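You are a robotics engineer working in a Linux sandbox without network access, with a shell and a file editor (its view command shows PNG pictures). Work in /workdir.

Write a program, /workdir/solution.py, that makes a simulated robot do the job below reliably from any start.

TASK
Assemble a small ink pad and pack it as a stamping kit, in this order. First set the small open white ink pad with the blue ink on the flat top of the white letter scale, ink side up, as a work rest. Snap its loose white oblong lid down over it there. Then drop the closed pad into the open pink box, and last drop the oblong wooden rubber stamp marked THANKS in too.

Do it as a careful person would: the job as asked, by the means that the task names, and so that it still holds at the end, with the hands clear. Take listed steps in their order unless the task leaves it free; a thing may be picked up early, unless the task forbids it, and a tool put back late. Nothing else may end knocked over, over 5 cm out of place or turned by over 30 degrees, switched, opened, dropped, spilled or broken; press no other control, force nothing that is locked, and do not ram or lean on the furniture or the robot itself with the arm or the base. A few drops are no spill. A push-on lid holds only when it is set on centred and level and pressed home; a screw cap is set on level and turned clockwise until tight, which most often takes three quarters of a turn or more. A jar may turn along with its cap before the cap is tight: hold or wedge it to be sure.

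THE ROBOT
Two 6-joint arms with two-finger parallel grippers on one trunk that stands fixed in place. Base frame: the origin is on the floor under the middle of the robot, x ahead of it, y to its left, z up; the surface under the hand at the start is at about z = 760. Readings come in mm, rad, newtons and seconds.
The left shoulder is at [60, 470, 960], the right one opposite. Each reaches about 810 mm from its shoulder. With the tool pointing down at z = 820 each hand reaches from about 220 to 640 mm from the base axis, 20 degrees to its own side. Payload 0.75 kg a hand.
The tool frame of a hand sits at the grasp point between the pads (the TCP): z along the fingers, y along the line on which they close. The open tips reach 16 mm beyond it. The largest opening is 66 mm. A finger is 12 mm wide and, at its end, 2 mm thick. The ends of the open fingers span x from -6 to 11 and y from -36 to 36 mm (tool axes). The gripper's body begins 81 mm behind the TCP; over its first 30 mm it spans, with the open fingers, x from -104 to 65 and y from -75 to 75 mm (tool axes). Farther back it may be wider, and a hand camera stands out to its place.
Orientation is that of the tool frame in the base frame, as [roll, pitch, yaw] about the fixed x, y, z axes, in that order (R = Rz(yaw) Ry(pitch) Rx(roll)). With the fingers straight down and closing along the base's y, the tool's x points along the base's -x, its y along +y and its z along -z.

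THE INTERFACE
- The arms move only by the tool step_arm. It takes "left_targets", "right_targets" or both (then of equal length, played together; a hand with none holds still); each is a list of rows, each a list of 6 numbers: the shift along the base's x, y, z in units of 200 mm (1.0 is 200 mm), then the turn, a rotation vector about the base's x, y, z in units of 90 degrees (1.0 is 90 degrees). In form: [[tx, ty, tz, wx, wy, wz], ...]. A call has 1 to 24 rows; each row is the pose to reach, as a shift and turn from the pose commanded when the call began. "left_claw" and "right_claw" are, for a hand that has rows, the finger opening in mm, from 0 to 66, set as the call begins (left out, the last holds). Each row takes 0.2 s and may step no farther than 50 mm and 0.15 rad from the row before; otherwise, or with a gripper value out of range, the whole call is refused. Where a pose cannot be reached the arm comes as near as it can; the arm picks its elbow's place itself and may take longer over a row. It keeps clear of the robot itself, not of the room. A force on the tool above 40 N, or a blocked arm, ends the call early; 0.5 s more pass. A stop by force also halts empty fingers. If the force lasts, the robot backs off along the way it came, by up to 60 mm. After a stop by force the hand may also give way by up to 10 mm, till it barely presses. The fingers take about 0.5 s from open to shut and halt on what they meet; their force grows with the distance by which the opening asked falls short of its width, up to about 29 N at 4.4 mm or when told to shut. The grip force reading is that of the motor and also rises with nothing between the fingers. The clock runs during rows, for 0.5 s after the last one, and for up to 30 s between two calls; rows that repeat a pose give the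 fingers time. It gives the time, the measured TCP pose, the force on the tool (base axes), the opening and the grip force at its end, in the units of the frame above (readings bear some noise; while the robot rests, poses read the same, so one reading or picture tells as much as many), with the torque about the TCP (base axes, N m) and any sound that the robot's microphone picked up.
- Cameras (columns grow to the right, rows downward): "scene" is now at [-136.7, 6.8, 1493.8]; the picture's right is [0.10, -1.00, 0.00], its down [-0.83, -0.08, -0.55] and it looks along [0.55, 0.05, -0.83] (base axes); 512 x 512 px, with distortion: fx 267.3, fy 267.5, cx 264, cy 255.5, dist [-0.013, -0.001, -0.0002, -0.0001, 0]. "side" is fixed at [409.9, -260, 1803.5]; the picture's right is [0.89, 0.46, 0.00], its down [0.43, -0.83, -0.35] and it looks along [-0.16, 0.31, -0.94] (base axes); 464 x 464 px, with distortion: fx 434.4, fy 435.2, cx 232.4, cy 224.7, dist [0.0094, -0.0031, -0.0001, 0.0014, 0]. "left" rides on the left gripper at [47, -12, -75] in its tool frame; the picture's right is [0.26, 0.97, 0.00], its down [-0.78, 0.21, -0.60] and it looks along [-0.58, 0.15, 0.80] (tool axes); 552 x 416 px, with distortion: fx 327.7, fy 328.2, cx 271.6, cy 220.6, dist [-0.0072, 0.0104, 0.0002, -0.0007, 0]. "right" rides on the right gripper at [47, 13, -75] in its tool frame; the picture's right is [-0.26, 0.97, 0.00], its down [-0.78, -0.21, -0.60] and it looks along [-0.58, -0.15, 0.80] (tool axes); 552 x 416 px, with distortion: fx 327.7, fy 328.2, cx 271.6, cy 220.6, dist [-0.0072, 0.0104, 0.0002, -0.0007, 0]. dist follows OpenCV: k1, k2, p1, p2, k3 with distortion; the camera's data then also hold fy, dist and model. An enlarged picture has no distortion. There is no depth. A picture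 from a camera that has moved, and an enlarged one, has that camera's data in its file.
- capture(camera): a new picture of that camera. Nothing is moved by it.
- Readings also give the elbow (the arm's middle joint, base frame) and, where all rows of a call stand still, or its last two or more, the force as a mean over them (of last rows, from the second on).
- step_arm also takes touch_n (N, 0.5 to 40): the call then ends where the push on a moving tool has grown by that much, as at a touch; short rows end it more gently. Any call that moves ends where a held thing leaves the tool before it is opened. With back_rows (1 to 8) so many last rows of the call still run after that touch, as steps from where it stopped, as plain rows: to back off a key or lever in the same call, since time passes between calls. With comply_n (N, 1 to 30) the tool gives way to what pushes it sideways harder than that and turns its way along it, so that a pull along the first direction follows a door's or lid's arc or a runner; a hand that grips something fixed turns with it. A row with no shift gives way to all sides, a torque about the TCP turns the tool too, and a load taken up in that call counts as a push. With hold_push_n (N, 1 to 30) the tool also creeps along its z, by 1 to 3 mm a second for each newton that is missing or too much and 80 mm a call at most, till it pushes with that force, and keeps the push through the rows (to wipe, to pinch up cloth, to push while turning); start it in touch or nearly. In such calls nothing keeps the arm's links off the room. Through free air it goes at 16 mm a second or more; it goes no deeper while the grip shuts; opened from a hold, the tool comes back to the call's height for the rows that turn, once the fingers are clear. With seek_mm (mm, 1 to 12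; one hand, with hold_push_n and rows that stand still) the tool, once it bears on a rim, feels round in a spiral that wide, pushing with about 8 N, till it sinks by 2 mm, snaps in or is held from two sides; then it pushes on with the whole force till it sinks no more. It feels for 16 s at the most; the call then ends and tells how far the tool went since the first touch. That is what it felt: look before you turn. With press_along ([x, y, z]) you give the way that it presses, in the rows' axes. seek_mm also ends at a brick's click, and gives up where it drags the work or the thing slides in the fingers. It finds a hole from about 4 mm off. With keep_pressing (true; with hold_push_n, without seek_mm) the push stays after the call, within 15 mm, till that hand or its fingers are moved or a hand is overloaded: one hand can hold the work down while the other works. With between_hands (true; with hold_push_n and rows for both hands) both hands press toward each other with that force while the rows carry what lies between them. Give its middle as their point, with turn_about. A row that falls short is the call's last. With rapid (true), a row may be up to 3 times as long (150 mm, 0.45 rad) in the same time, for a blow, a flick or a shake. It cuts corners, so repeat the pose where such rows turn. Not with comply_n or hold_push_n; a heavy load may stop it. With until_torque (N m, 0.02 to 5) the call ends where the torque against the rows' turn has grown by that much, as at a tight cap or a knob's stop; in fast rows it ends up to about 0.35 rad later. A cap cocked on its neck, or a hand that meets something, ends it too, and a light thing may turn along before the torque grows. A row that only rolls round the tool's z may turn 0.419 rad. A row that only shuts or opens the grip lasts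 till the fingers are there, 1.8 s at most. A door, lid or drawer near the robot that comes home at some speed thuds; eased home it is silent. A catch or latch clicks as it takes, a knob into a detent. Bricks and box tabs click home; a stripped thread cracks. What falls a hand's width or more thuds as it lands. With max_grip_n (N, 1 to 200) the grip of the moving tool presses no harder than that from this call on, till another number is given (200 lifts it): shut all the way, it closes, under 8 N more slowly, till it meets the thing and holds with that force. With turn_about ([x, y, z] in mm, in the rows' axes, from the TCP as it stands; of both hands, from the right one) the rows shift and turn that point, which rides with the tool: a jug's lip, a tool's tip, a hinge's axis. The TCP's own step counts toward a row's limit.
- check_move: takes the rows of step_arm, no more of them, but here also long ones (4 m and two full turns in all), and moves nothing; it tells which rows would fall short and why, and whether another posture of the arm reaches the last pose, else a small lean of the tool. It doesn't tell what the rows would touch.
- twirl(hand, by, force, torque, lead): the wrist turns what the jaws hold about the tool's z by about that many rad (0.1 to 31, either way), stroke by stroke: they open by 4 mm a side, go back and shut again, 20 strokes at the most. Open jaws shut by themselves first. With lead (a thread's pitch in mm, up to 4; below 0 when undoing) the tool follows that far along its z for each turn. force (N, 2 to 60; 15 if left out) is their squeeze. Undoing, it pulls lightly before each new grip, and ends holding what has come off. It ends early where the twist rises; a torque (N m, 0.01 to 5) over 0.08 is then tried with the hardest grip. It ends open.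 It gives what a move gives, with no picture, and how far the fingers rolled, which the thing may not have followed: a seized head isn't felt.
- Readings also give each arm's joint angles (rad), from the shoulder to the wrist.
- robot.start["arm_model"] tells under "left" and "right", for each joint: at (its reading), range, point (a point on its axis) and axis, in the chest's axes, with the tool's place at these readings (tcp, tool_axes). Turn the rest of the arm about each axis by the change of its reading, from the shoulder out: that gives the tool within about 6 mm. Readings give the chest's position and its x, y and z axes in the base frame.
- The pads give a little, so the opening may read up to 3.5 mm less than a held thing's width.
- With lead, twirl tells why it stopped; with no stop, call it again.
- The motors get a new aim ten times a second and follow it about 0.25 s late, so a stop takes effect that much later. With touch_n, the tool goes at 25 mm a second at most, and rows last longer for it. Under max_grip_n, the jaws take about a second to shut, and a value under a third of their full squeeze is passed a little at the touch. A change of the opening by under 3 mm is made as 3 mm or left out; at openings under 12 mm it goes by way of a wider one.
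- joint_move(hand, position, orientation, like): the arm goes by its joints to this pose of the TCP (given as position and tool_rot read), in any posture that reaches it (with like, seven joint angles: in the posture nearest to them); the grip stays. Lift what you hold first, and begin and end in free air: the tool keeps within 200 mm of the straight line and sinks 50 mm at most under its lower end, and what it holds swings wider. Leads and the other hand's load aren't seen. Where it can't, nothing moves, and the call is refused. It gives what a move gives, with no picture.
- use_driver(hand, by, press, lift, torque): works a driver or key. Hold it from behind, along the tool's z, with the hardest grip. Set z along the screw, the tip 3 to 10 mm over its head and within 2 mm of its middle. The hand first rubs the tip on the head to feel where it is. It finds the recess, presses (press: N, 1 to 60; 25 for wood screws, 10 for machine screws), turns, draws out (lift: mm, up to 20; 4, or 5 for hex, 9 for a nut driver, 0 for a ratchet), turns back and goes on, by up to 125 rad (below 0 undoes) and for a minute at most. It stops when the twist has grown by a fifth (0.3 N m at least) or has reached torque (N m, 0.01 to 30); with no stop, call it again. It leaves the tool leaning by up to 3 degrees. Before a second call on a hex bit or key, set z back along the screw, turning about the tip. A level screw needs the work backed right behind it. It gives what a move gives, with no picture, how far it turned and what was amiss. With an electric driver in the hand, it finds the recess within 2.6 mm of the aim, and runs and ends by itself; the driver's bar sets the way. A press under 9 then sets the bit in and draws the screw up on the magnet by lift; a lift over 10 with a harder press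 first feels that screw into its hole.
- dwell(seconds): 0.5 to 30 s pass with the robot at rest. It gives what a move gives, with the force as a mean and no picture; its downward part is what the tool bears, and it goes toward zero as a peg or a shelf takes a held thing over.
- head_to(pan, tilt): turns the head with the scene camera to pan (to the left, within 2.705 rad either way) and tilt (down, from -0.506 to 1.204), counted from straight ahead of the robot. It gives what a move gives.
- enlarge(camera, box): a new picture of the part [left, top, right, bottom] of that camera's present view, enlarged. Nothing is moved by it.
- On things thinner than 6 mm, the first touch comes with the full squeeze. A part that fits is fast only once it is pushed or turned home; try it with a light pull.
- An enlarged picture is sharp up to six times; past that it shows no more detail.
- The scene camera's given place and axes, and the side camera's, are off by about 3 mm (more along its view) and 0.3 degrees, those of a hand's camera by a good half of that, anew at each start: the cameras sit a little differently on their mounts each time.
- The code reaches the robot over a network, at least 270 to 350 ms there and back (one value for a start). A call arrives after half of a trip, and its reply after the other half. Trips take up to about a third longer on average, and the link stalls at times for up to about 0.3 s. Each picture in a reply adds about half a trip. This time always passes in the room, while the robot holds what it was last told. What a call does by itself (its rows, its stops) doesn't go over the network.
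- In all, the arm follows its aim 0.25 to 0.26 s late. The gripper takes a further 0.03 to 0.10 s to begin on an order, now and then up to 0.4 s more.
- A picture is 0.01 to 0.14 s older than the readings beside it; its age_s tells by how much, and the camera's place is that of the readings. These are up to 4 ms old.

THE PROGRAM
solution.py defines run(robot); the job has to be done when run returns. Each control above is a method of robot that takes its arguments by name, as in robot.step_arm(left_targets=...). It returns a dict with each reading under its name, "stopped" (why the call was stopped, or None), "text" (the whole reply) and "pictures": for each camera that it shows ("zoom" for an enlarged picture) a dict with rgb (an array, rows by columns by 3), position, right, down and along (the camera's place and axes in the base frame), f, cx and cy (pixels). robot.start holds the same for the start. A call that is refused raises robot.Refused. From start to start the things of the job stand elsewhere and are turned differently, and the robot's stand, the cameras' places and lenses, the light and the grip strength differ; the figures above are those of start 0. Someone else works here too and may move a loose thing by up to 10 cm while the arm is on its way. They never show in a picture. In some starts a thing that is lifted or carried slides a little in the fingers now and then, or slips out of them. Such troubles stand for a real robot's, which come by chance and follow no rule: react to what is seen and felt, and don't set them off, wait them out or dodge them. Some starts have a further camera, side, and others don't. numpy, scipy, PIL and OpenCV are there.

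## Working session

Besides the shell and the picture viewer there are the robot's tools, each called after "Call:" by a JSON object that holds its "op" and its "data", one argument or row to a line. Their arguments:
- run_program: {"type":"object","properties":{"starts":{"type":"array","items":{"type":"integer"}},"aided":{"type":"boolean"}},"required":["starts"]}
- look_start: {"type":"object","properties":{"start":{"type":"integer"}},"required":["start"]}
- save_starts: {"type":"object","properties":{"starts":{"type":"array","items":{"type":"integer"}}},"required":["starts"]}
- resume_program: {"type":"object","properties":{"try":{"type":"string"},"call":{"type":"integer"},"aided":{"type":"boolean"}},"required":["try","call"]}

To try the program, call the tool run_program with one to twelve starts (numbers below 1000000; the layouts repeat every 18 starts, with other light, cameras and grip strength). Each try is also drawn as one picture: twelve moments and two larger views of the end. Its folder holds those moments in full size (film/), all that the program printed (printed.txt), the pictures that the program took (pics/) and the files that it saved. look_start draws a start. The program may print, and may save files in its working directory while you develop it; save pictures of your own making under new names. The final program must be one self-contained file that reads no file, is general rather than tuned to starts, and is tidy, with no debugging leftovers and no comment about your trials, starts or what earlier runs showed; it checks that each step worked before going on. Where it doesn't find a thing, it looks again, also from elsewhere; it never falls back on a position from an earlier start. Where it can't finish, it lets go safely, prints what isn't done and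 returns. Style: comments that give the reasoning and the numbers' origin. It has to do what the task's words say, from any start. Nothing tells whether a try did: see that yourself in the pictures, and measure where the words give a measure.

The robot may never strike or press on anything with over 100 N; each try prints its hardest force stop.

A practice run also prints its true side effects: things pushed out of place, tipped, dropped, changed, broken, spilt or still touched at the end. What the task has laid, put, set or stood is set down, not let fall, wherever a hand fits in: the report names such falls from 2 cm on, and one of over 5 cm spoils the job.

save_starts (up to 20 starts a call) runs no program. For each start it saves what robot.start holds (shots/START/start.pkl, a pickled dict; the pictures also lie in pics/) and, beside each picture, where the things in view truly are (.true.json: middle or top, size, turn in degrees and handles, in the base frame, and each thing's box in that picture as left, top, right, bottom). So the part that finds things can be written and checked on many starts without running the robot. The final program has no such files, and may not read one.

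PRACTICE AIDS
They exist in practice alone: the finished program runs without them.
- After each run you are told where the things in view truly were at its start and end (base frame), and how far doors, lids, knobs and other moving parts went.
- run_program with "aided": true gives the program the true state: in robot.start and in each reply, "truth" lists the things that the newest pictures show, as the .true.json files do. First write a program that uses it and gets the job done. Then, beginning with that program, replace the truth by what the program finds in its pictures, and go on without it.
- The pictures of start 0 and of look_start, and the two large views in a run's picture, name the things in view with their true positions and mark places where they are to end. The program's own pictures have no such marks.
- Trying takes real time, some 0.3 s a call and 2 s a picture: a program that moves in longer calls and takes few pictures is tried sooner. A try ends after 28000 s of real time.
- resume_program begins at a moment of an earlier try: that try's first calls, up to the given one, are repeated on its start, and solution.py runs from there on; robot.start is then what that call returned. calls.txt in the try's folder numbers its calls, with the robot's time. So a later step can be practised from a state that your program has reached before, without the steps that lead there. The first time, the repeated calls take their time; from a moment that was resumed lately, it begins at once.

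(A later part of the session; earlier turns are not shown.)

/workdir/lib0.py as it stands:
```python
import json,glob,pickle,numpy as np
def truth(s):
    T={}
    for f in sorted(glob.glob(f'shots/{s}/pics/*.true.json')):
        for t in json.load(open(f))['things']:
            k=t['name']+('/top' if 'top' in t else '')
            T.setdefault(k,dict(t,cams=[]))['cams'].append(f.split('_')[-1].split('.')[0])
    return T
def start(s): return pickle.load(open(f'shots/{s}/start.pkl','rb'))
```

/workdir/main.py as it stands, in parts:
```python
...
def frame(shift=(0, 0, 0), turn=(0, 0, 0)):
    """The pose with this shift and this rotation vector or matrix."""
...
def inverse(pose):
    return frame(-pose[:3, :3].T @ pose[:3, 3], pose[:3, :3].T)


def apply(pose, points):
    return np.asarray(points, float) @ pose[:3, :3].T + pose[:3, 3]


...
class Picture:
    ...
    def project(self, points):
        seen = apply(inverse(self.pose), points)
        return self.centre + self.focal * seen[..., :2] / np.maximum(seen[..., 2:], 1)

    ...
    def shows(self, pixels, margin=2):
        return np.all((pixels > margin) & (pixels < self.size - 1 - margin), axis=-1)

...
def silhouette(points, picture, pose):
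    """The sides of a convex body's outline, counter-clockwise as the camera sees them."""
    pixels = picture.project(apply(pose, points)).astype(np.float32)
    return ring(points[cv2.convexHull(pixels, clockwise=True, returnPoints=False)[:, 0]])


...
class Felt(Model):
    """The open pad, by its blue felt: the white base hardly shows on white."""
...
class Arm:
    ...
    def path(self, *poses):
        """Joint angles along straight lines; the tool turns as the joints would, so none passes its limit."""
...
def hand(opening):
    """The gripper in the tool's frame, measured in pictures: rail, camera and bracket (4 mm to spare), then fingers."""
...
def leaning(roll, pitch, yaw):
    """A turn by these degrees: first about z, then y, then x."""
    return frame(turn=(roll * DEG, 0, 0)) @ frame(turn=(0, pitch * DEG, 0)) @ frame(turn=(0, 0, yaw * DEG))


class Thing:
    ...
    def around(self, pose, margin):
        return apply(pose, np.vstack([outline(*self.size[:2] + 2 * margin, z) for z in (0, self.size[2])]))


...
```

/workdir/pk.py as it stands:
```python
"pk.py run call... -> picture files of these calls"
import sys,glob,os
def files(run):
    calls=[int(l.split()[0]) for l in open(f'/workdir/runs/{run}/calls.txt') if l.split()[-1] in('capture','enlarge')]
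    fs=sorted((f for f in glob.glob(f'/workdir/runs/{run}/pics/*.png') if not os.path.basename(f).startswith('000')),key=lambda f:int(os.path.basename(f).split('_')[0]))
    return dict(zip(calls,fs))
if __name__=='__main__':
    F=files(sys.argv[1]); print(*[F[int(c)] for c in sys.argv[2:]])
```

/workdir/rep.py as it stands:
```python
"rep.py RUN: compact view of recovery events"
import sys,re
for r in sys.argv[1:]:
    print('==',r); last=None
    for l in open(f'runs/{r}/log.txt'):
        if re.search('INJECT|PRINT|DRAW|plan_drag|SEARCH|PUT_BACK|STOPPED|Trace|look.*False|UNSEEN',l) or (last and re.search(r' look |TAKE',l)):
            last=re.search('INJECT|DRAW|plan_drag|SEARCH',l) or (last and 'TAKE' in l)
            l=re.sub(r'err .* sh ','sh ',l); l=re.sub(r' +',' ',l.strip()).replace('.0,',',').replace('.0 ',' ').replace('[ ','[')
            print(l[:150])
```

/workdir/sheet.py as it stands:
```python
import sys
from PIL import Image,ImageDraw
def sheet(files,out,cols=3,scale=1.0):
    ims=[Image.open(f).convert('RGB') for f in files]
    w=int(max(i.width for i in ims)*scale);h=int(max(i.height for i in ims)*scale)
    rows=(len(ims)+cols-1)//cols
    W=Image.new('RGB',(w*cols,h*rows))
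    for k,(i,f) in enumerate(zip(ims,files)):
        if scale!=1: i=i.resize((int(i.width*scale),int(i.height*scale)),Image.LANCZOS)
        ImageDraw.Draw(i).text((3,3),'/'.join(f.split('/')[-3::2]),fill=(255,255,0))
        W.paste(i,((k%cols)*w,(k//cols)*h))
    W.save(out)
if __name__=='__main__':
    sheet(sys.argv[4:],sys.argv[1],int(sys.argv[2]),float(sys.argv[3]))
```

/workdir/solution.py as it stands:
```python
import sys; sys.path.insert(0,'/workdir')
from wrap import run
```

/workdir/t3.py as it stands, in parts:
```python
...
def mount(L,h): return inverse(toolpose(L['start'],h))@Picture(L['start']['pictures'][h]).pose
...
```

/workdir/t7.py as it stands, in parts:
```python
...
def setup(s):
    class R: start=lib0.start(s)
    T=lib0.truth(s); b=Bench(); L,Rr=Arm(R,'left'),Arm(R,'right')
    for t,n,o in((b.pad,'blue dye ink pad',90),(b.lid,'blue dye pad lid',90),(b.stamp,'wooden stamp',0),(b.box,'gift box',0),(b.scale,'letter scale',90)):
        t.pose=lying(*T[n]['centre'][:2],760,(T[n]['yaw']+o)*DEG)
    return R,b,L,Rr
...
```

Call:
{"op": "run_program", "data": {
  "starts": [60,73,74,77],
  "aided": true
}}

```text
start 60: the program ran to its end; ended at 496 s after 236 calls; force stops 0; side effects: none; picture: runs/024_start60/film.png
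truly, at the start (base frame, mm): blue dye ink pad middle [413.0, 441.0, 767.0], turned -110.0 degrees; letter scale pan top [388.0, 170.0, 778.0], turned -90.0 degrees; gift box top [328.0, -99.0, 764.0], turned 82.0 degrees; wooden stamp middle [346.0, -316.0, 772.0], turned -121.0 degrees; gift box middle [328.0, -99.0, 808.0], turned 82.0 degrees; letter scale middle [370.0, 170.0, 769.0], turned -90.0 degrees; letter scale tare button middle [284.0, 115.0, 779.0], slid to -0.0 (shut 0.0, open 2.0); blue dye pad lid middle [460.0, 40.0, 766.0], turned -90.0 degrees; leaf folder flap middle [657.0, 239.0, 769.0], turned to -0.0 degrees (shut 0.0, open 178.0); leaf embossing folder middle [657.0, 239.0, 767.0], turned -59.0 degrees; flower folder flap middle [689.0, 204.0, 774.0], turned to -0.0 degrees (shut 0.0, open 178.0); flower embossing folder middle [689.0, 204.0, 772.0], turned -68.0 degrees; pink dye pad lid middle [589.0, -207.0, 778.0], turned -66.0 degrees; pink dye ink pad middle [589.0, -207.0, 773.0], turned -66.0 degrees; leaf folder sleeve middle [684.0, 255.0, 768.0], turned -59.0 degrees; orange card flap middle [635.0, -75.0, 768.0], turned to -0.0 degrees (shut 0.0, open 178.0)
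truly, at the end (base frame, mm): blue dye ink pad middle [350.0, -104.0, 771.0], turned 165.0 degrees; letter scale pan top [388.0, 170.0, 778.0], turned -90.0 degrees; gift box top [328.0, -99.0, 764.0], turned 82.0 degrees; wooden stamp middle [302.0, -97.0, 776.0], turned -98.0 degrees; letter scale middle [370.0, 170.0, 769.0], turned -90.0 degrees; yellow blending tool middle [560.0, -355.0, 796.0], turned -90.0 degrees; clear top plate middle [382.0, 672.0, 761.0], turned -92.0 degrees; letter scale tare button middle [284.0, 115.0, 779.0], slid to -0.0 (shut 0.0, open 2.0); gift box middle [328.0, -99.0, 808.0], turned 82.0 degrees; blue dye pad lid middle [350.0, -104.0, 776.0], turned 166.0 degrees; peach card blank front middle [610.0, 465.0, 764.0], turned to 2.4 degrees (shut 0.0, open 178.0); pink blending tool middle [630.0, -355.0, 796.0], turned -90.0 degrees; peach card blank middle [610.0, 465.0, 760.0], turned -92.0 degrees; coral dye pad lid middle [606.0, -244.0, 778.0], turned -66.0 degrees
truly, parts that move: letter scale tare button slides from 0 (shut) to 2 (open) mm: -0 at the start, -0 to -0 on the way, -0 at the end; leaf folder flap turns from 0 (shut) to 178 (open) degrees: -0 at the start, -0 to -0 on the way, -0 at the end; flower folder flap turns from 0 (shut) to 178 (open) degrees: -0 at the start, -0 to -0 on the way, -0 at the end; orange card flap turns from 0 (shut) to 178 (open) degrees: -0 at the start, -0 to -0 on the way, -0 at the end; peach card blank front turns from 0 (shut) to 178 (open) degrees: 2.4 at the start, 2.4 to 2.4 on the way, 2.4 at the end; top paper chest drawer slides from 0 (shut) to 495 (open) mm: 0 at the start, 0 to 0 on the way, 0 at the end; second paper chest drawer slides from 0 (shut) to 495 (open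) mm: 0 at the start, 0 to 0 on the way, 0 at the end; dragonfly greeting card front turns from 0 (shut) to 178 (open) degrees: -0 at the start, -0 to -0 on the way, -0 at the end
73 Setback: the ink pad is not where it was
236 Done.

start 73: the program ran to its end; ended at 1219 s after 548 calls; force stops 1, the hardest at 40 N; side effects: none; picture: runs/024_start73/film.png
truly, at the start (base frame, mm): blue dye ink pad middle [436.0, 397.0, 767.0], turned -45.0 degrees; letter scale pan top [388.0, 170.0, 778.0], turned -90.0 degrees; gift box top [420.0, -128.0, 764.0], turned 177.0 degrees; wooden stamp middle [471.0, -322.0, 772.0], turned 165.0 degrees; gift box middle [420.0, -128.0, 808.0], turned 177.0 degrees; letter scale tare button middle [284.0, 115.0, 779.0], slid to -0.0 (shut 0.0, open 2.0); letter scale middle [370.0, 170.0, 769.0], turned -90.0 degrees; blue dye pad lid middle [460.0, 40.0, 766.0], turned -90.0 degrees; pink dye pad lid middle [589.0, -207.0, 778.0], turned -66.0 degrees; pink dye ink pad middle [589.0, -207.0, 773.0], turned -66.0 degrees; coral dye pad lid middle [606.0, -244.0, 778.0], turned -66.0 degrees; coral dye ink pad middle [606.0, -244.0, 773.0], turned -66.0 degrees; yellow blending tool middle [560.0, -355.0, 796.0], turned -90.0 degrees; orange card flap middle [635.0, -75.0, 768.0], turned to -0.0 degrees (shut 0.0, open 178.0); leaf folder flap middle [657.0, 239.0, 769.0], turned to -0.0 degrees (shut 0.0, open 178.0); leaf embossing folder middle [657.0, 239.0, 767.0], turned -59.0 degrees
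truly, at the end (base frame, mm): blue dye ink pad middle [398.0, -128.0, 771.0], turned 178.0 degrees; letter scale pan top [388.0, 170.0, 778.0], turned -90.0 degrees; gift box top [420.0, -128.0, 764.0], turned 177.0 degrees; wooden stamp middle [441.0, -127.0, 781.0], turned -99.0 degrees; letter scale middle [370.0, 170.0, 769.0], turned -90.0 degrees; clear top plate middle [382.0, 672.0, 761.0], turned -92.0 degrees; yellow blending tool middle [570.0, -347.0, 796.0], turned -65.0 degrees; letter scale tare button middle [284.0, 115.0, 779.0], slid to -0.0 (shut 0.0, open 2.0); gift box middle [420.0, -128.0, 808.0], turned 177.0 degrees; blue dye pad lid middle [398.0, -128.0, 776.0], turned 178.0 degrees; peach card blank front middle [610.0, 465.0, 764.0], turned to 2.4 degrees (shut 0.0, open 178.0); peach card blank middle [610.0, 465.0, 760.0], turned -92.0 degrees; pink blending tool middle [630.0, -355.0, 796.0], turned -90.0 degrees
truly, parts that move: letter scale tare button slides from 0 (shut) to 2 (open) mm: -0 at the start, -0 to -0 on the way, -0 at the end; orange card flap turns from 0 (shut) to 178 (open) degrees: -0 at the start, -0 to -0 on the way, -0 at the end; leaf folder flap turns from 0 (shut) to 178 (open) degrees: -0 at the start, -0 to -0 on the way, -0 at the end; peach card blank front turns from 0 (shut) to 178 (open) degrees: 2.4 at the start, 2.4 to 2.4 on the way, 2.4 at the end; flower folder flap turns from 0 (shut) to 178 (open) degrees: -0 at the start, -0 to -0 on the way, -0 at the end; top paper chest drawer slides from 0 (shut) to 495 (open) mm: 0 at the start, 0 to 0 on the way, 0 at the end; dragonfly greeting card front turns from 0 (shut) to 178 (open) degrees: -0 at the start, -0 to -0 on the way, -0 at the end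; punch lever turns from 0 (shut) to 15 (open) degrees: -0 at the start, -0 to -0 on the way, -0 at the end
90 Setback: dropped on purpose
161 Setback: the left hand stopped in row 13 (left hand): the held thing left the tool; the commanded pose is now the measured one
244 Setback: dropped on purpose
280 Setback: the stamp is not where it was
315 Setback: the stamp is not where it was
329 Setback: the stamp is not where it was
362 Setback: the stamp is not where it was
394 Setback: the stamp is not where it was
430 Setback: the right hand stopped in row 7 (right hand): the force on the tool passed its limit at 40 N (the readings are from after the stop); the commanded pose is now the measured one
442 Setback: the stamp is not where it was
455 Setback: the stamp is not where it was
474 Setback: a finger landed on something beside the stamp
489 Setback: the stamp is not where it was
504 Setback: the stamp is not where it was
548 Done.

start 74: the program ran to its end; ended at 704 s after 314 calls; force stops 0; side effects: none; picture: runs/024_start74/film.png
truly, at the start (base frame, mm): blue dye ink pad middle [271.0, 340.0, 767.0], turned 51.0 degrees; letter scale pan top [388.0, 170.0, 778.0], turned -90.0 degrees; gift box top [407.0, -111.0, 764.0], turned 93.0 degrees; wooden stamp middle [316.0, -297.0, 772.0], turned -44.0 degrees; letter scale tare button middle [284.0, 115.0, 779.0], slid to -0.0 (shut 0.0, open 2.0); letter scale middle [370.0, 170.0, 769.0], turned -90.0 degrees; gift box middle [407.0, -111.0, 808.0], turned 93.0 degrees; blue dye pad lid middle [460.0, 40.0, 766.0], turned -90.0 degrees
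truly, at the end (base frame, mm): blue dye ink pad middle [388.0, -109.0, 771.0], turned -175.0 degrees; letter scale pan top [388.0, 170.0, 778.0], turned -90.0 degrees; gift box top [407.0, -111.0, 764.0], turned 93.0 degrees; wooden stamp middle [431.0, -111.0, 776.0], turned -86.0 degrees; letter scale middle [370.0, 170.0, 769.0], turned -90.0 degrees; yellow blending tool middle [560.0, -355.0, 796.0], turned -90.0 degrees; clear top plate middle [382.0, 672.0, 761.0], turned -92.0 degrees; letter scale tare button middle [284.0, 115.0, 779.0], slid to -0.0 (shut 0.0, open 2.0); gift box middle [407.0, -111.0, 808.0], turned 93.0 degrees; blue dye pad lid middle [388.0, -109.0, 776.0], turned 5.0 degrees; peach card blank front middle [610.0, 465.0, 764.0], turned to 2.4 degrees (shut 0.0, open 178.0); peach card blank middle [610.0, 465.0, 760.0], turned -92.0 degrees; pink blending tool middle [630.0, -355.0, 796.0], turned -90.0 degrees
truly, parts that move: letter scale tare button slides from 0 (shut) to 2 (open) mm: -0 at the start, -0 to -0 on the way, -0 at the end; peach card blank front turns from 0 (shut) to 178 (open) degrees: 2.4 at the start, 2.4 to 2.4 on the way, 2.4 at the end; leaf folder flap turns from 0 (shut) to 178 (open) degrees: -0 at the start, -0 to -0 on the way, -0 at the end; flower folder flap turns from 0 (shut) to 178 (open) degrees: -0 at the start, -0 to -0 on the way, -0 at the end; dragonfly greeting card front turns from 0 (shut) to 178 (open) degrees: -0 at the start, -0 to -0 on the way, -0 at the end; orange card flap turns from 0 (shut) to 178 (open) degrees: -0 at the start, -0 to -0 on the way, -0 at the end
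30 Setback: dropped on purpose
199 Setback: dropped on purpose
314 Done.

start 77: the program ran to its end; ended at 626 s after 311 calls; force stops 0; side effects: none; picture: runs/024_start77/film.png
truly, at the start (base frame, mm): blue dye ink pad middle [378.0, 326.0, 767.0], turned 90.0 degrees; letter scale pan top [388.0, 170.0, 778.0], turned -90.0 degrees; gift box top [353.0, -64.0, 764.0], turned 175.0 degrees; wooden stamp middle [254.0, -243.0, 772.0], turned -172.0 degrees; gift box middle [353.0, -64.0, 808.0], turned 175.0 degrees; letter scale middle [370.0, 170.0, 769.0], turned -90.0 degrees; blue dye pad lid middle [460.0, 40.0, 766.0], turned -90.0 degrees; letter scale tare button middle [284.0, 115.0, 779.0], slid to -0.0 (shut 0.0, open 2.0); pink dye pad lid middle [589.0, -207.0, 778.0], turned -66.0 degrees; pink dye ink pad middle [589.0, -207.0, 773.0], turned -66.0 degrees; orange card flap middle [635.0, -75.0, 768.0], turned to -0.0 degrees (shut 0.0, open 178.0); coral dye pad lid middle [606.0, -244.0, 778.0], turned -66.0 degrees; coral dye ink pad middle [606.0, -244.0, 773.0], turned -66.0 degrees; yellow blending tool middle [560.0, -355.0, 796.0], turned -90.0 degrees; orange greeting card middle [677.0, -88.0, 767.0], turned -111.0 degrees; leaf folder flap middle [657.0, 239.0, 769.0], turned to -0.0 degrees (shut 0.0, open 178.0)
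truly, at the end (base frame, mm): blue dye ink pad middle [340.0, -84.0, 771.0], turned 85.0 degrees; letter scale pan top [388.0, 170.0, 778.0], turned -90.0 degrees; gift box top [353.0, -64.0, 764.0], turned 175.0 degrees; wooden stamp middle [352.0, -46.0, 776.0], turned 175.0 degrees; letter scale middle [370.0, 170.0, 769.0], turned -90.0 degrees; yellow blending tool middle [560.0, -355.0, 796.0], turned -90.0 degrees; clear top plate middle [382.0, 672.0, 761.0], turned -92.0 degrees; letter scale tare button middle [284.0, 115.0, 779.0], slid to -0.0 (shut 0.0, open 2.0); blue dye pad lid middle [340.0, -84.0, 776.0], turned -95.0 degrees; peach card blank front middle [610.0, 465.0, 764.0], turned to 2.4 degrees (shut 0.0, open 178.0); peach card blank middle [610.0, 465.0, 760.0], turned -92.0 degrees; pink blending tool middle [630.0, -355.0, 796.0], turned -90.0 degrees; gift box middle [353.0, -64.0, 808.0], turned 175.0 degrees
truly, parts that move: letter scale tare button slides from 0 (shut) to 2 (open) mm: -0 at the start, -0 to -0 on the way, -0 at the end; orange card flap turns from 0 (shut) to 178 (open) degrees: -0 at the start, -0 to -0 on the way, -0 at the end; leaf folder flap turns from 0 (shut) to 178 (open) degrees: -0 at the start, -0 to -0 on the way, -0 at the end; peach card blank front turns from 0 (shut) to 178 (open) degrees: 2.4 at the start, 2.4 to 2.4 on the way, 2.4 at the end; flower folder flap turns from 0 (shut) to 178 (open) degrees: -0 at the start, -0 to -0 on the way, -0 at the end; dragonfly greeting card front turns from 0 (shut) to 178 (open) degrees: -0 at the start, -0 to -0 on the way, -0 at the end
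91 Setback: dropped on purpose
113 Setback: no hand gets to the place
132 Setback: no hand gets to the place
151 Setback: no hand gets to the place
268 Setback: dropped on purpose
311 Done.
```

```bash
cd /workdir
python3 rep.py 024_start60 024_start73 024_start74 024_start77 | cut -c1-135
```

```text
== 024_start60
[73 141s] look ink pad False 2 [398.6 167.7 778. ] y-43 t0 sh [0.62, 0.48] TRUE [398, 174.0] z778 y-133 t0
[73 141s] PRINT Setback: the ink pad is not where it was
[74 146s] PUT_BACK left
[152 313s] look ink pad False 2 [398.6 167.8 778. ] y-43.1 t0 sh [0.0] TRUE [377, 118.0] z803 y-134 t0
[236 496s] PRINT Done.
== 024_start73
[89 181s] INJECTED DROP ['lid', '0<scale<8'] [312.5 38.1 785.6] y-72.6 t0.6
[90 182s] PRINT Setback: dropped on purpose
[133 258s] look ink pad False 2 [388. 170.2 778. ] y-43.2 t0 sh [0.0] TRUE [373, 111.0] z804 y-134 t0
[161 317s] STOPPED stopped in row 13 (left hand): the held thing left the tool; the commanded pose is now the measured one
[161 317s] PRINT Setback: the left hand stopped in row 13 (left hand): the held thing left the tool; the commanded pose is now the meas
[186 361s] SEARCH closed pad True [337.8 58.1 771.2] y-76 t16 TRUE [343, 54.0] z766 y-167 t16
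[186 361s] TAKE right closed pad
[198 398s] look closed pad True 2 [347. 55.1 770.1] y-81.8 t16 sh [1, 0.62] TRUE [343, 54.0] z766 y-167 t16
[243 489s] INJECTED DROP ['stamp', 'z>90 and box<8'] [434.2 -231.2 881.3] y40.7 t8.0
[244 491s] PRINT Setback: dropped on purpose
[262 525s] look stamp False 2 [434.5 -231. 760. ] y40.8 t0 sh [0.58, 0.51] TRUE [526, -359.0] z760 y-101 t90
[269 545s] SEARCH stamp True [518.1 -357.7 760. ] y101.5 t0 TRUE [526, -359.0] z760 y-101 t90
[269 545s] TAKE right stamp
[275 562s] look stamp True 2 [526.8 -348.5 760. ] y74.8 t0 sh [0.83, 0.68] TRUE [526, -359.0] z760 y-101 t90
[280 571s] look stamp False 2 [575.1 -337. 760. ] y46 t0 sh [0.7, 0.7] TRUE [526, -359.0] z760 y-101 t90
[280 571s] PRINT Setback: the stamp is not where it was
[295 600s] look stamp False 2 [575.1 -337. 760. ] y46 t0 sh [0.66, 0.66] TRUE [526, -359.0] z760 y-101 t90
[305 626s] SEARCH stamp True [521.8 -362.3 760. ] y95.6 t0 TRUE [526, -359.0] z760 y-101 t90
[305 626s] TAKE right stamp
[310 638s] look stamp True 2 [524.1 -358.8 760. ] y74.3 t0 sh [0.79, 0.79] TRUE [526, -359.0] z760 y-101 t90
[315 650s] look stamp False 2 [524.1 -358.8 760. ] y74.3 t0 sh [0.63, 0.5] TRUE [526, -359.0] z760 y-101 t90
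[315 650s] PRINT Setback: the stamp is not where it was
[329 681s] look stamp False 2 [575.5 -337.8 760. ] y44.1 t0 sh [0.68, 0.61] TRUE [526, -359.0] z760 y-101 t90
[329 681s] PRINT Setback: the stamp is not where it was
[346 716s] look stamp False 2 [575.5 -337.8 760. ] y44.1 t0 sh [0.69, 0.65] TRUE [526, -359.0] z760 y-101 t90
[356 744s] SEARCH stamp True [517.3 -359.8 760. ] y103.1 t0 TRUE [526, -359.0] z760 y-101 t90
[356 744s] TAKE right stamp
[362 760s] look stamp False 2 [517.3 -359.8 760. ] y103.1 t0 sh [0.64, 0.63] TRUE [526, -359.0] z760 y-101 t90
[362 760s] PRINT Setback: the stamp is not where it was
[379 794s] look stamp False 2 [517.3 -359.8 760. ] y103.1 t0 sh [0.59, 0.57] TRUE [526, -359.0] z760 y-101 t90
[389 821s] SEARCH stamp True [516.2 -360.3 760. ] y104.7 t0 TRUE [526, -359.0] z760 y-101 t90
[389 821s] TAKE right stamp
[394 834s] look stamp False 2 [516.2 -360.3 760. ] y104.7 t0 sh [0.46, 0.43] TRUE [526, -359.0] z760 y-101 t90
[394 834s] PRINT Setback: the stamp is not where it was
[411 872s] look stamp False 2 [516.2 -360.3 760. ] y104.7 t0 sh [0.66, 0.64] TRUE [526, -359.0] z760 y-101 t90
[421 900s] SEARCH stamp True [520.1 -359.1 760. ] y97.4 t0 TRUE [526, -359.0] z760 y-101 t90
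[421 900s] TAKE right stamp
[426 913s] look stamp True 2 [525.9 -359.9 760. ] y83.2 t0 sh [0.74, 0.45] TRUE [526, -359.0] z760 y-101 t90
[430 923s] STOPPED stopped in row 7 (right hand): the force on the tool passed its limit at 40 N (the readings are from after the stop)
[430 923s] PRINT Setback: the right hand stopped in row 7 (right hand): the force on the tool passed its limit at 40 N (the readings ar
[442 952s] look stamp False 2 [527. -356. 760.] y75.3 t0 sh [0.68, 0.68] TRUE [526, -359.0] z760 y-101 t90
[442 952s] PRINT Setback: the stamp is not where it was
[455 984s] look stamp False 2 [526.9 -356. 760. ] y75.4 t0 sh [0.64, 0.63] TRUE [526, -359.0] z760 y-101 t90
[455 984s] PRINT Setback: the stamp is not where it was
[474 1030s] PRINT Setback: a finger landed on something beside the stamp
[489 1068s] look stamp False 2 [526.9 -355.9 760. ] y75.3 t0 sh [0.61, 0.61] TRUE [526, -359.0] z760 y-101 t90
[489 1068s] PRINT Setback: the stamp is not where it was
[504 1108s] look stamp False 2 [526.9 -356. 760. ] y75.4 t0 sh [0.66, 0.66] TRUE [526, -359.0] z760 y-101 t90
[504 1108s] PRINT Setback: the stamp is not where it was
[548 1218s] PRINT Done.
== 024_start74
[29 42s] INJECTED DROP ['ink pad', '-25<scale<-15'] [319. 275.5 797.7] y-39.8 t0.2
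[30 44s] PRINT Setback: dropped on purpose
[41 58s] DRAW_OUT ink pad
[45 73s] look ink pad True 1 [323.7 287.3 760. ] y0.4 t0 sh [1, 1.0] TRUE [322, 287.0] z760 y90 t0
[45 73s] plan_drag [17.3 10. 0. ]
[49 83s] TAKE left ink pad
[52 89s] look ink pad True 1 [343.7 353.3 760. ] y-1.8 t0 sh [0.88, 0.0] TRUE [342, 353.0] z760 y88 t0
[134 268s] look ink pad False 2 [387.7 168.7 778. ] y-41.9 t0 sh [0.0] TRUE [368, 108.0] z804 y48 t0
[198 406s] INJECTED DROP ['closed pad', 'z>90 and box<8'] [311. -45.3 880.5] y-113 t4.8
[199 409s] PRINT Setback: dropped on purpose
[314 704s] PRINT Done.
== 024_start77
[90 164s] INJECTED DROP ['lid', 'pad<-12'] [414.8 194.5 802.7] y-31.7 t0.3
[91 166s] PRINT Setback: dropped on purpose
[108 198s] SEARCH lid True [415.1 199.8 778. ] y-25.2 t0 TRUE [411, 205.0] z778 y-116 t21
[108 198s] DRAW_OUT lid
[113 209s] look lid True 2 [420.2 201.8 777.2] y-25.5 t0 sh [0.62, 0.62] TRUE [411, 205.0] z778 y-116 t21
[113 209s] plan_drag None
[113 209s] PRINT Setback: no hand gets to the place
[128 240s] SEARCH lid True [415.1 199.6 778. ] y-25.5 t0 TRUE [411, 205.0] z778 y-116 t21
[128 240s] DRAW_OUT lid
[132 249s] look lid True 2 [420.4 201.1 777.4] y-24.9 t0 sh [0.65, 0.65] TRUE [411, 205.0] z778 y-116 t21
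[132 249s] plan_drag None
[132 249s] PRINT Setback: no hand gets to the place
[147 280s] SEARCH lid True [415. 199.5 778. ] y-25.4 t0 TRUE [411, 205.0] z778 y-116 t21
[147 280s] DRAW_OUT lid
[151 289s] look lid True 2 [420.6 201.7 777.1] y-25.3 t0 sh [0.65, 0.6] TRUE [411, 205.0] z778 y-116 t21
[151 289s] plan_drag None
[151 289s] PRINT Setback: no hand gets to the place
[166 320s] SEARCH lid True [413.7 198.5 778. ] y-26.1 t0 TRUE [411, 205.0] z778 y-116 t21
[166 320s] DRAW_OUT lid
[170 329s] look lid True 2 [415.3 199.7 786.3] y-25.9 t20.8 sh [0.6, 0.6] TRUE [411, 205.0] z778 y-116 t21
[200 378s] look ink pad False 2 [395.5 169.3 778. ] y-41.3 t0 sh [0.0] TRUE [371, 113.0] z801 y48 t1
[267 522s] INJECTED DROP ['stamp', 'z>90 and box<-12'] [306.9 -132.9 879.4] y-0.8 t9.8
[268 524s] PRINT Setback: dropped on purpose
[311 626s] PRINT Done.
```

```bash
cd /workdir && python3 sheet.py pics/a.png 3 0.85 $(python3 pk.py 024_start60 72) $(python3 pk.py 024_start77 112 170) $(python3 pk.py 024_start73 441 279 ) $(python3 -c "
import pk;F=pk.files('024_start73');print(F[max(k for k in F if k<437 and 'zoom' in F[k])])"); sed -n '/plan_drag/,/TAKE/p' runs/024_start74/log.txt | head -6 | cut -c1-150
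```

```text
[45 73s]  plan_drag [17.3 10.   0. ]
[46 76s]   fingers 14.0 13.7 0.2
[47 78s]   move l 1 [326.4 285.  804. ] [ 0.7 -0.1 -0.5][ 0.1  0.  -0.1] F [-8.  7.  4.] s327
[49 83s]   move l 1 [356.5 301.6 807.6] [-1.8  1.1 -2.7][ 0.3  0.5 -0.2] F [ -2.  -0. -10.] s344
[49 83s] TAKE left ink pad
```

View /workdir/pics/a.png

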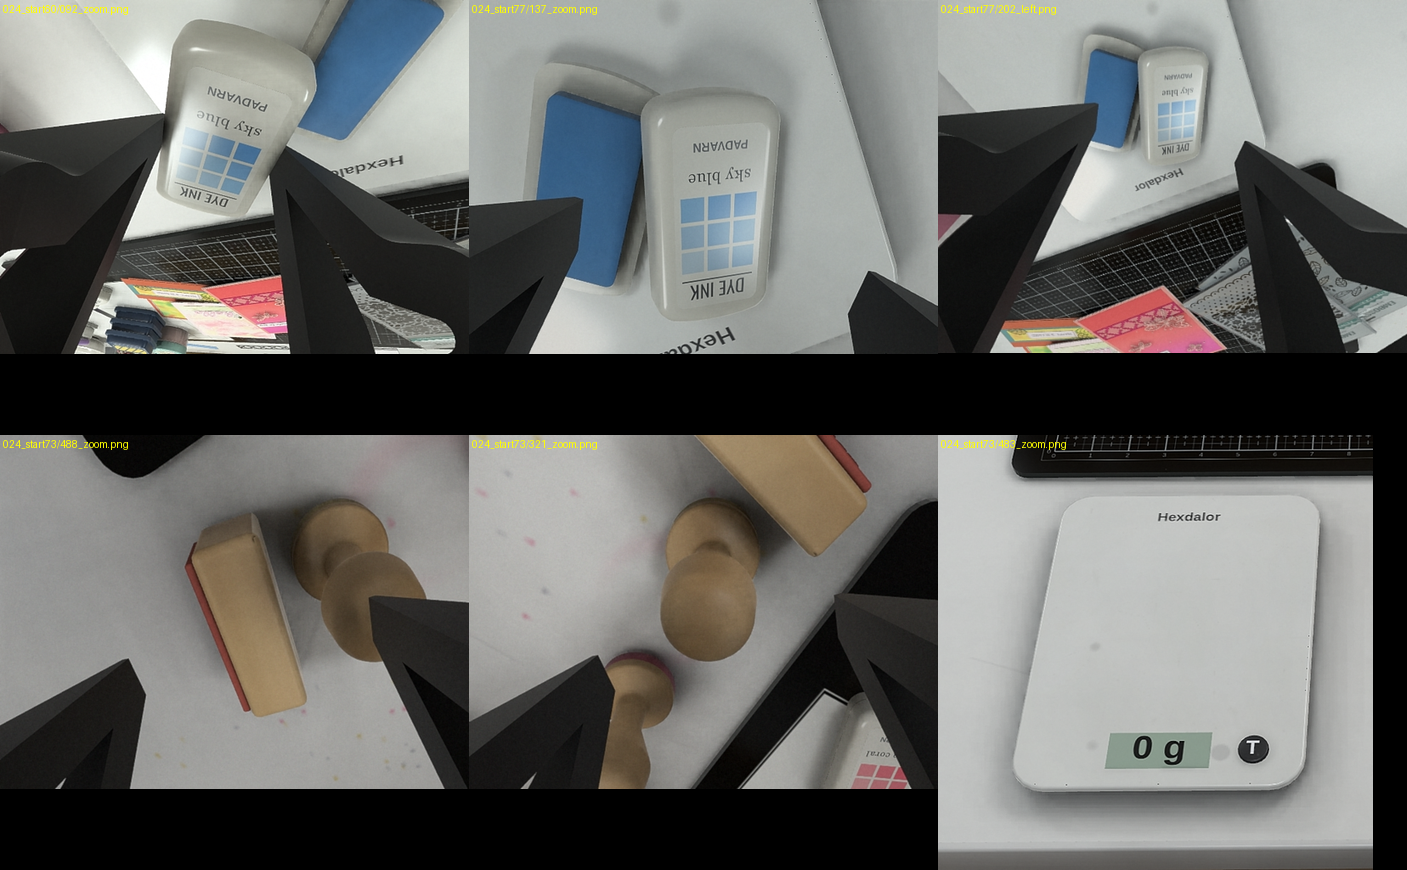

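```bash
cd /workdir && export OMP_NUM_THREADS=1
cat > /tmp/t14.py <<'E'
import sys; sys.path.insert(0,'/workdir')
from t7 import *
R,b,L,Rr=setup(0); p=L.view; p.pose=L.mount.copy()
rng=np.random.default_rng(0)
def hull(P): return cv2.convexHull(p.project(P).astype('f'))
fing=[hull(np.array([q for q in hand(38)[-200:] if q[1]*s>0 and q[2]>-30])) for s in(1,-1)]
E=[frame(rng.normal(0,(5,5,3)),rng.normal(0,1.5*DEG,3)) for _ in range(40)]
res=[]
for off in itertools.product(range(14,45,5),range(50,81,6),(40,46,52,58)):
    v=[]
    for pitch,e in zip(itertools.cycle((0,0,-16,16,0)),E):
        grip=inverse(frame((0,0,3))@leaning(0,pitch,0)@DOWN)
        lid=hull(b.lid.around(grip,0))
        seat=frame(np.array(off)-grip[:3,3])@grip@frame((0,0,-SEATED)); seat=seat@e
        pts=np.vstack([a+(c-a)*t for a,c in silhouette(Felt.body,p,seat) for t in np.arange(0,1,3/max(3,np.linalg.norm(c-a)))])
        px=p.project(apply(seat,pts))
        v.append(np.mean([p.shows(q,6) and all(cv2.pointPolygonTest(h,tuple(map(float,q)),True)<-3 for h in[lid,*fing]) for q in px]))
    res.append((np.percentile(v,5),np.mean(v),off))
for z in (40,46,52,58): print([(round(a,2),round(m,2),o) for a,m,o in sorted((r for r in res if r[2][2]==z),reverse=True)[:3]])
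print([r for r in res if r[2]==(29,56,46)])
E
python3 /tmp/t14.py | sed 's/np.float64//g'
```

```text
[((0.85), (0.93), (19, 56, 40)), ((0.84), (0.92), (14, 56, 40)), ((0.75), (0.89), (19, 62, 40))]
[((0.85), (0.94), (14, 62, 46)), ((0.85), (0.95), (14, 56, 46)), ((0.79), (0.96), (19, 56, 46))]
[((0.87), (0.98), (14, 62, 52)), ((0.84), (0.95), (14, 68, 52)), ((0.84), (0.95), (19, 68, 52))]
[((0.92), (0.98), (19, 68, 58)), ((0.85), (0.95), (19, 74, 58)), ((0.85), (0.98), (14, 62, 58))]
[((0.6154411764705883), (0.8386029411764706), (29, 56, 46))]
```

```bash
cd /workdir; ls; wc -l src/*.py; cat build.py; cat src/a_geometry.py
```

```text
__pycache__
ba.py
ba2.py
build.py
dev.py
dims.py
drops.json
ds.py
exp1.py
fing.py
fuzz.py
kin.py
lg.sh
lib0.py
main.py
o1.txt
o2.txt
pics
pk.py
rep.py
rs.py
runs
seat.py
sheet.py
shots
solution.py
src
src_v0
src_v1
src_v2
start0
t1.py
t2.py
t3.py
t4.py
t5.py
t6.py
t7.py
tvis.py
wrap.py
   88 src/a_geometry.py
  370 src/b_vision.py
  237 src/c_arm.py
  258 src/d_bench.py
  391 src/e_job.py
 1344 total
import glob,sys
src=''.join(open(f).read() for f in sorted(glob.glob('/workdir/src/*.py')))
open('/workdir/main.py','w').write(src)
if 'final' in sys.argv: open('/workdir/solution.py','w').write(src)
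"""Assemble a small ink pad on the letter scale, then pack it and the stamp in the pink box.

The head camera tells where the things lie. The arms' readings are off by more than the
lid's fit allows, so before each grip and before the snap the hand's own camera measures
the thing against the fingers. What a hand cannot place well from its grip, it sets down
on a bare spot, where it or the other hand takes it anew.

Lengths are in mm and angles in rad unless stated. The things' sizes were measured in
pictures, and each colour threshold lies between the thing's value and the table's.
"""

import itertools

import cv2
import numpy as np
from scipy.ndimage import gaussian_filter1d, map_coordinates, maximum_filter1d
from scipy.spatial.transform import Rotation

# ---------------------------------------------------------------------------
# Poses are 4 x 4 matrices in mm. A thing's frame has its origin in the middle
# of its underside, x along its length and z up.
# ---------------------------------------------------------------------------

TABLE_Z = 760.0                      # from the robot's description
DEG = np.pi / 180


def frame(shift=(0, 0, 0), turn=(0, 0, 0)):
    """The pose with this shift and this rotation vector or matrix."""
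    pose = np.eye(4)
    turn = np.asarray(turn, float)
    pose[:3, :3] = turn if turn.ndim == 2 else cv2.Rodrigues(turn)[0]
    pose[:3, 3] = shift
    return pose


def lying(x, y, z, yaw):
    return frame((x, y, z), (0, 0, yaw))


def inverse(pose):
    return frame(-pose[:3, :3].T @ pose[:3, 3], pose[:3, :3].T)


def apply(pose, points):
    return np.asarray(points, float) @ pose[:3, :3].T + pose[:3, 3]


def shifted(pose, by):
    """The pose moved along the base axes."""
    return frame(by) @ pose


def difference(a, b):
    """Shift and rotation vector, in base axes, that take pose b to pose a."""
    return np.r_[a[:3, 3] - b[:3, 3], Rotation.from_matrix(a[:3, :3] @ b[:3, :3].T).as_rotvec()]


def nudged(pose, step):
    """The counterpart of difference: nudged(b, difference(a, b)) is a."""
    return frame(pose[:3, 3] + step[:3], frame(turn=step[3:])[:3, :3] @ pose[:3, :3])


def yaw_of(pose):
    return np.arctan2(pose[1, 0], pose[0, 0])


def tilt_of(pose):
    return np.arccos(np.clip(pose[2, 2], -1, 1))


def levelled(pose):
    return lying(*pose[:3, 3], yaw_of(pose))


def apart(a, b):
    """Distance of two poses as seen from above."""
    return np.hypot(*(a[:2, 3] - b[:2, 3]))


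def outline(length, width, z, radius=0.0, middle=(0, 0)):
    """Points round a level rectangle with rounded corners, counter-clockwise."""
    points = []
    for quarter, (sx, sy) in enumerate([(1, 1), (-1, 1), (-1, -1), (1, -1)]):
        for angle in (quarter + np.linspace(0, 1, 4 if radius else 1)) * np.pi / 2:
            points.append((middle[0] + sx * (length / 2 - radius) + radius * np.cos(angle),
                           middle[1] + sy * (width / 2 - radius) + radius * np.sin(angle), z))
    return np.array(points)
```

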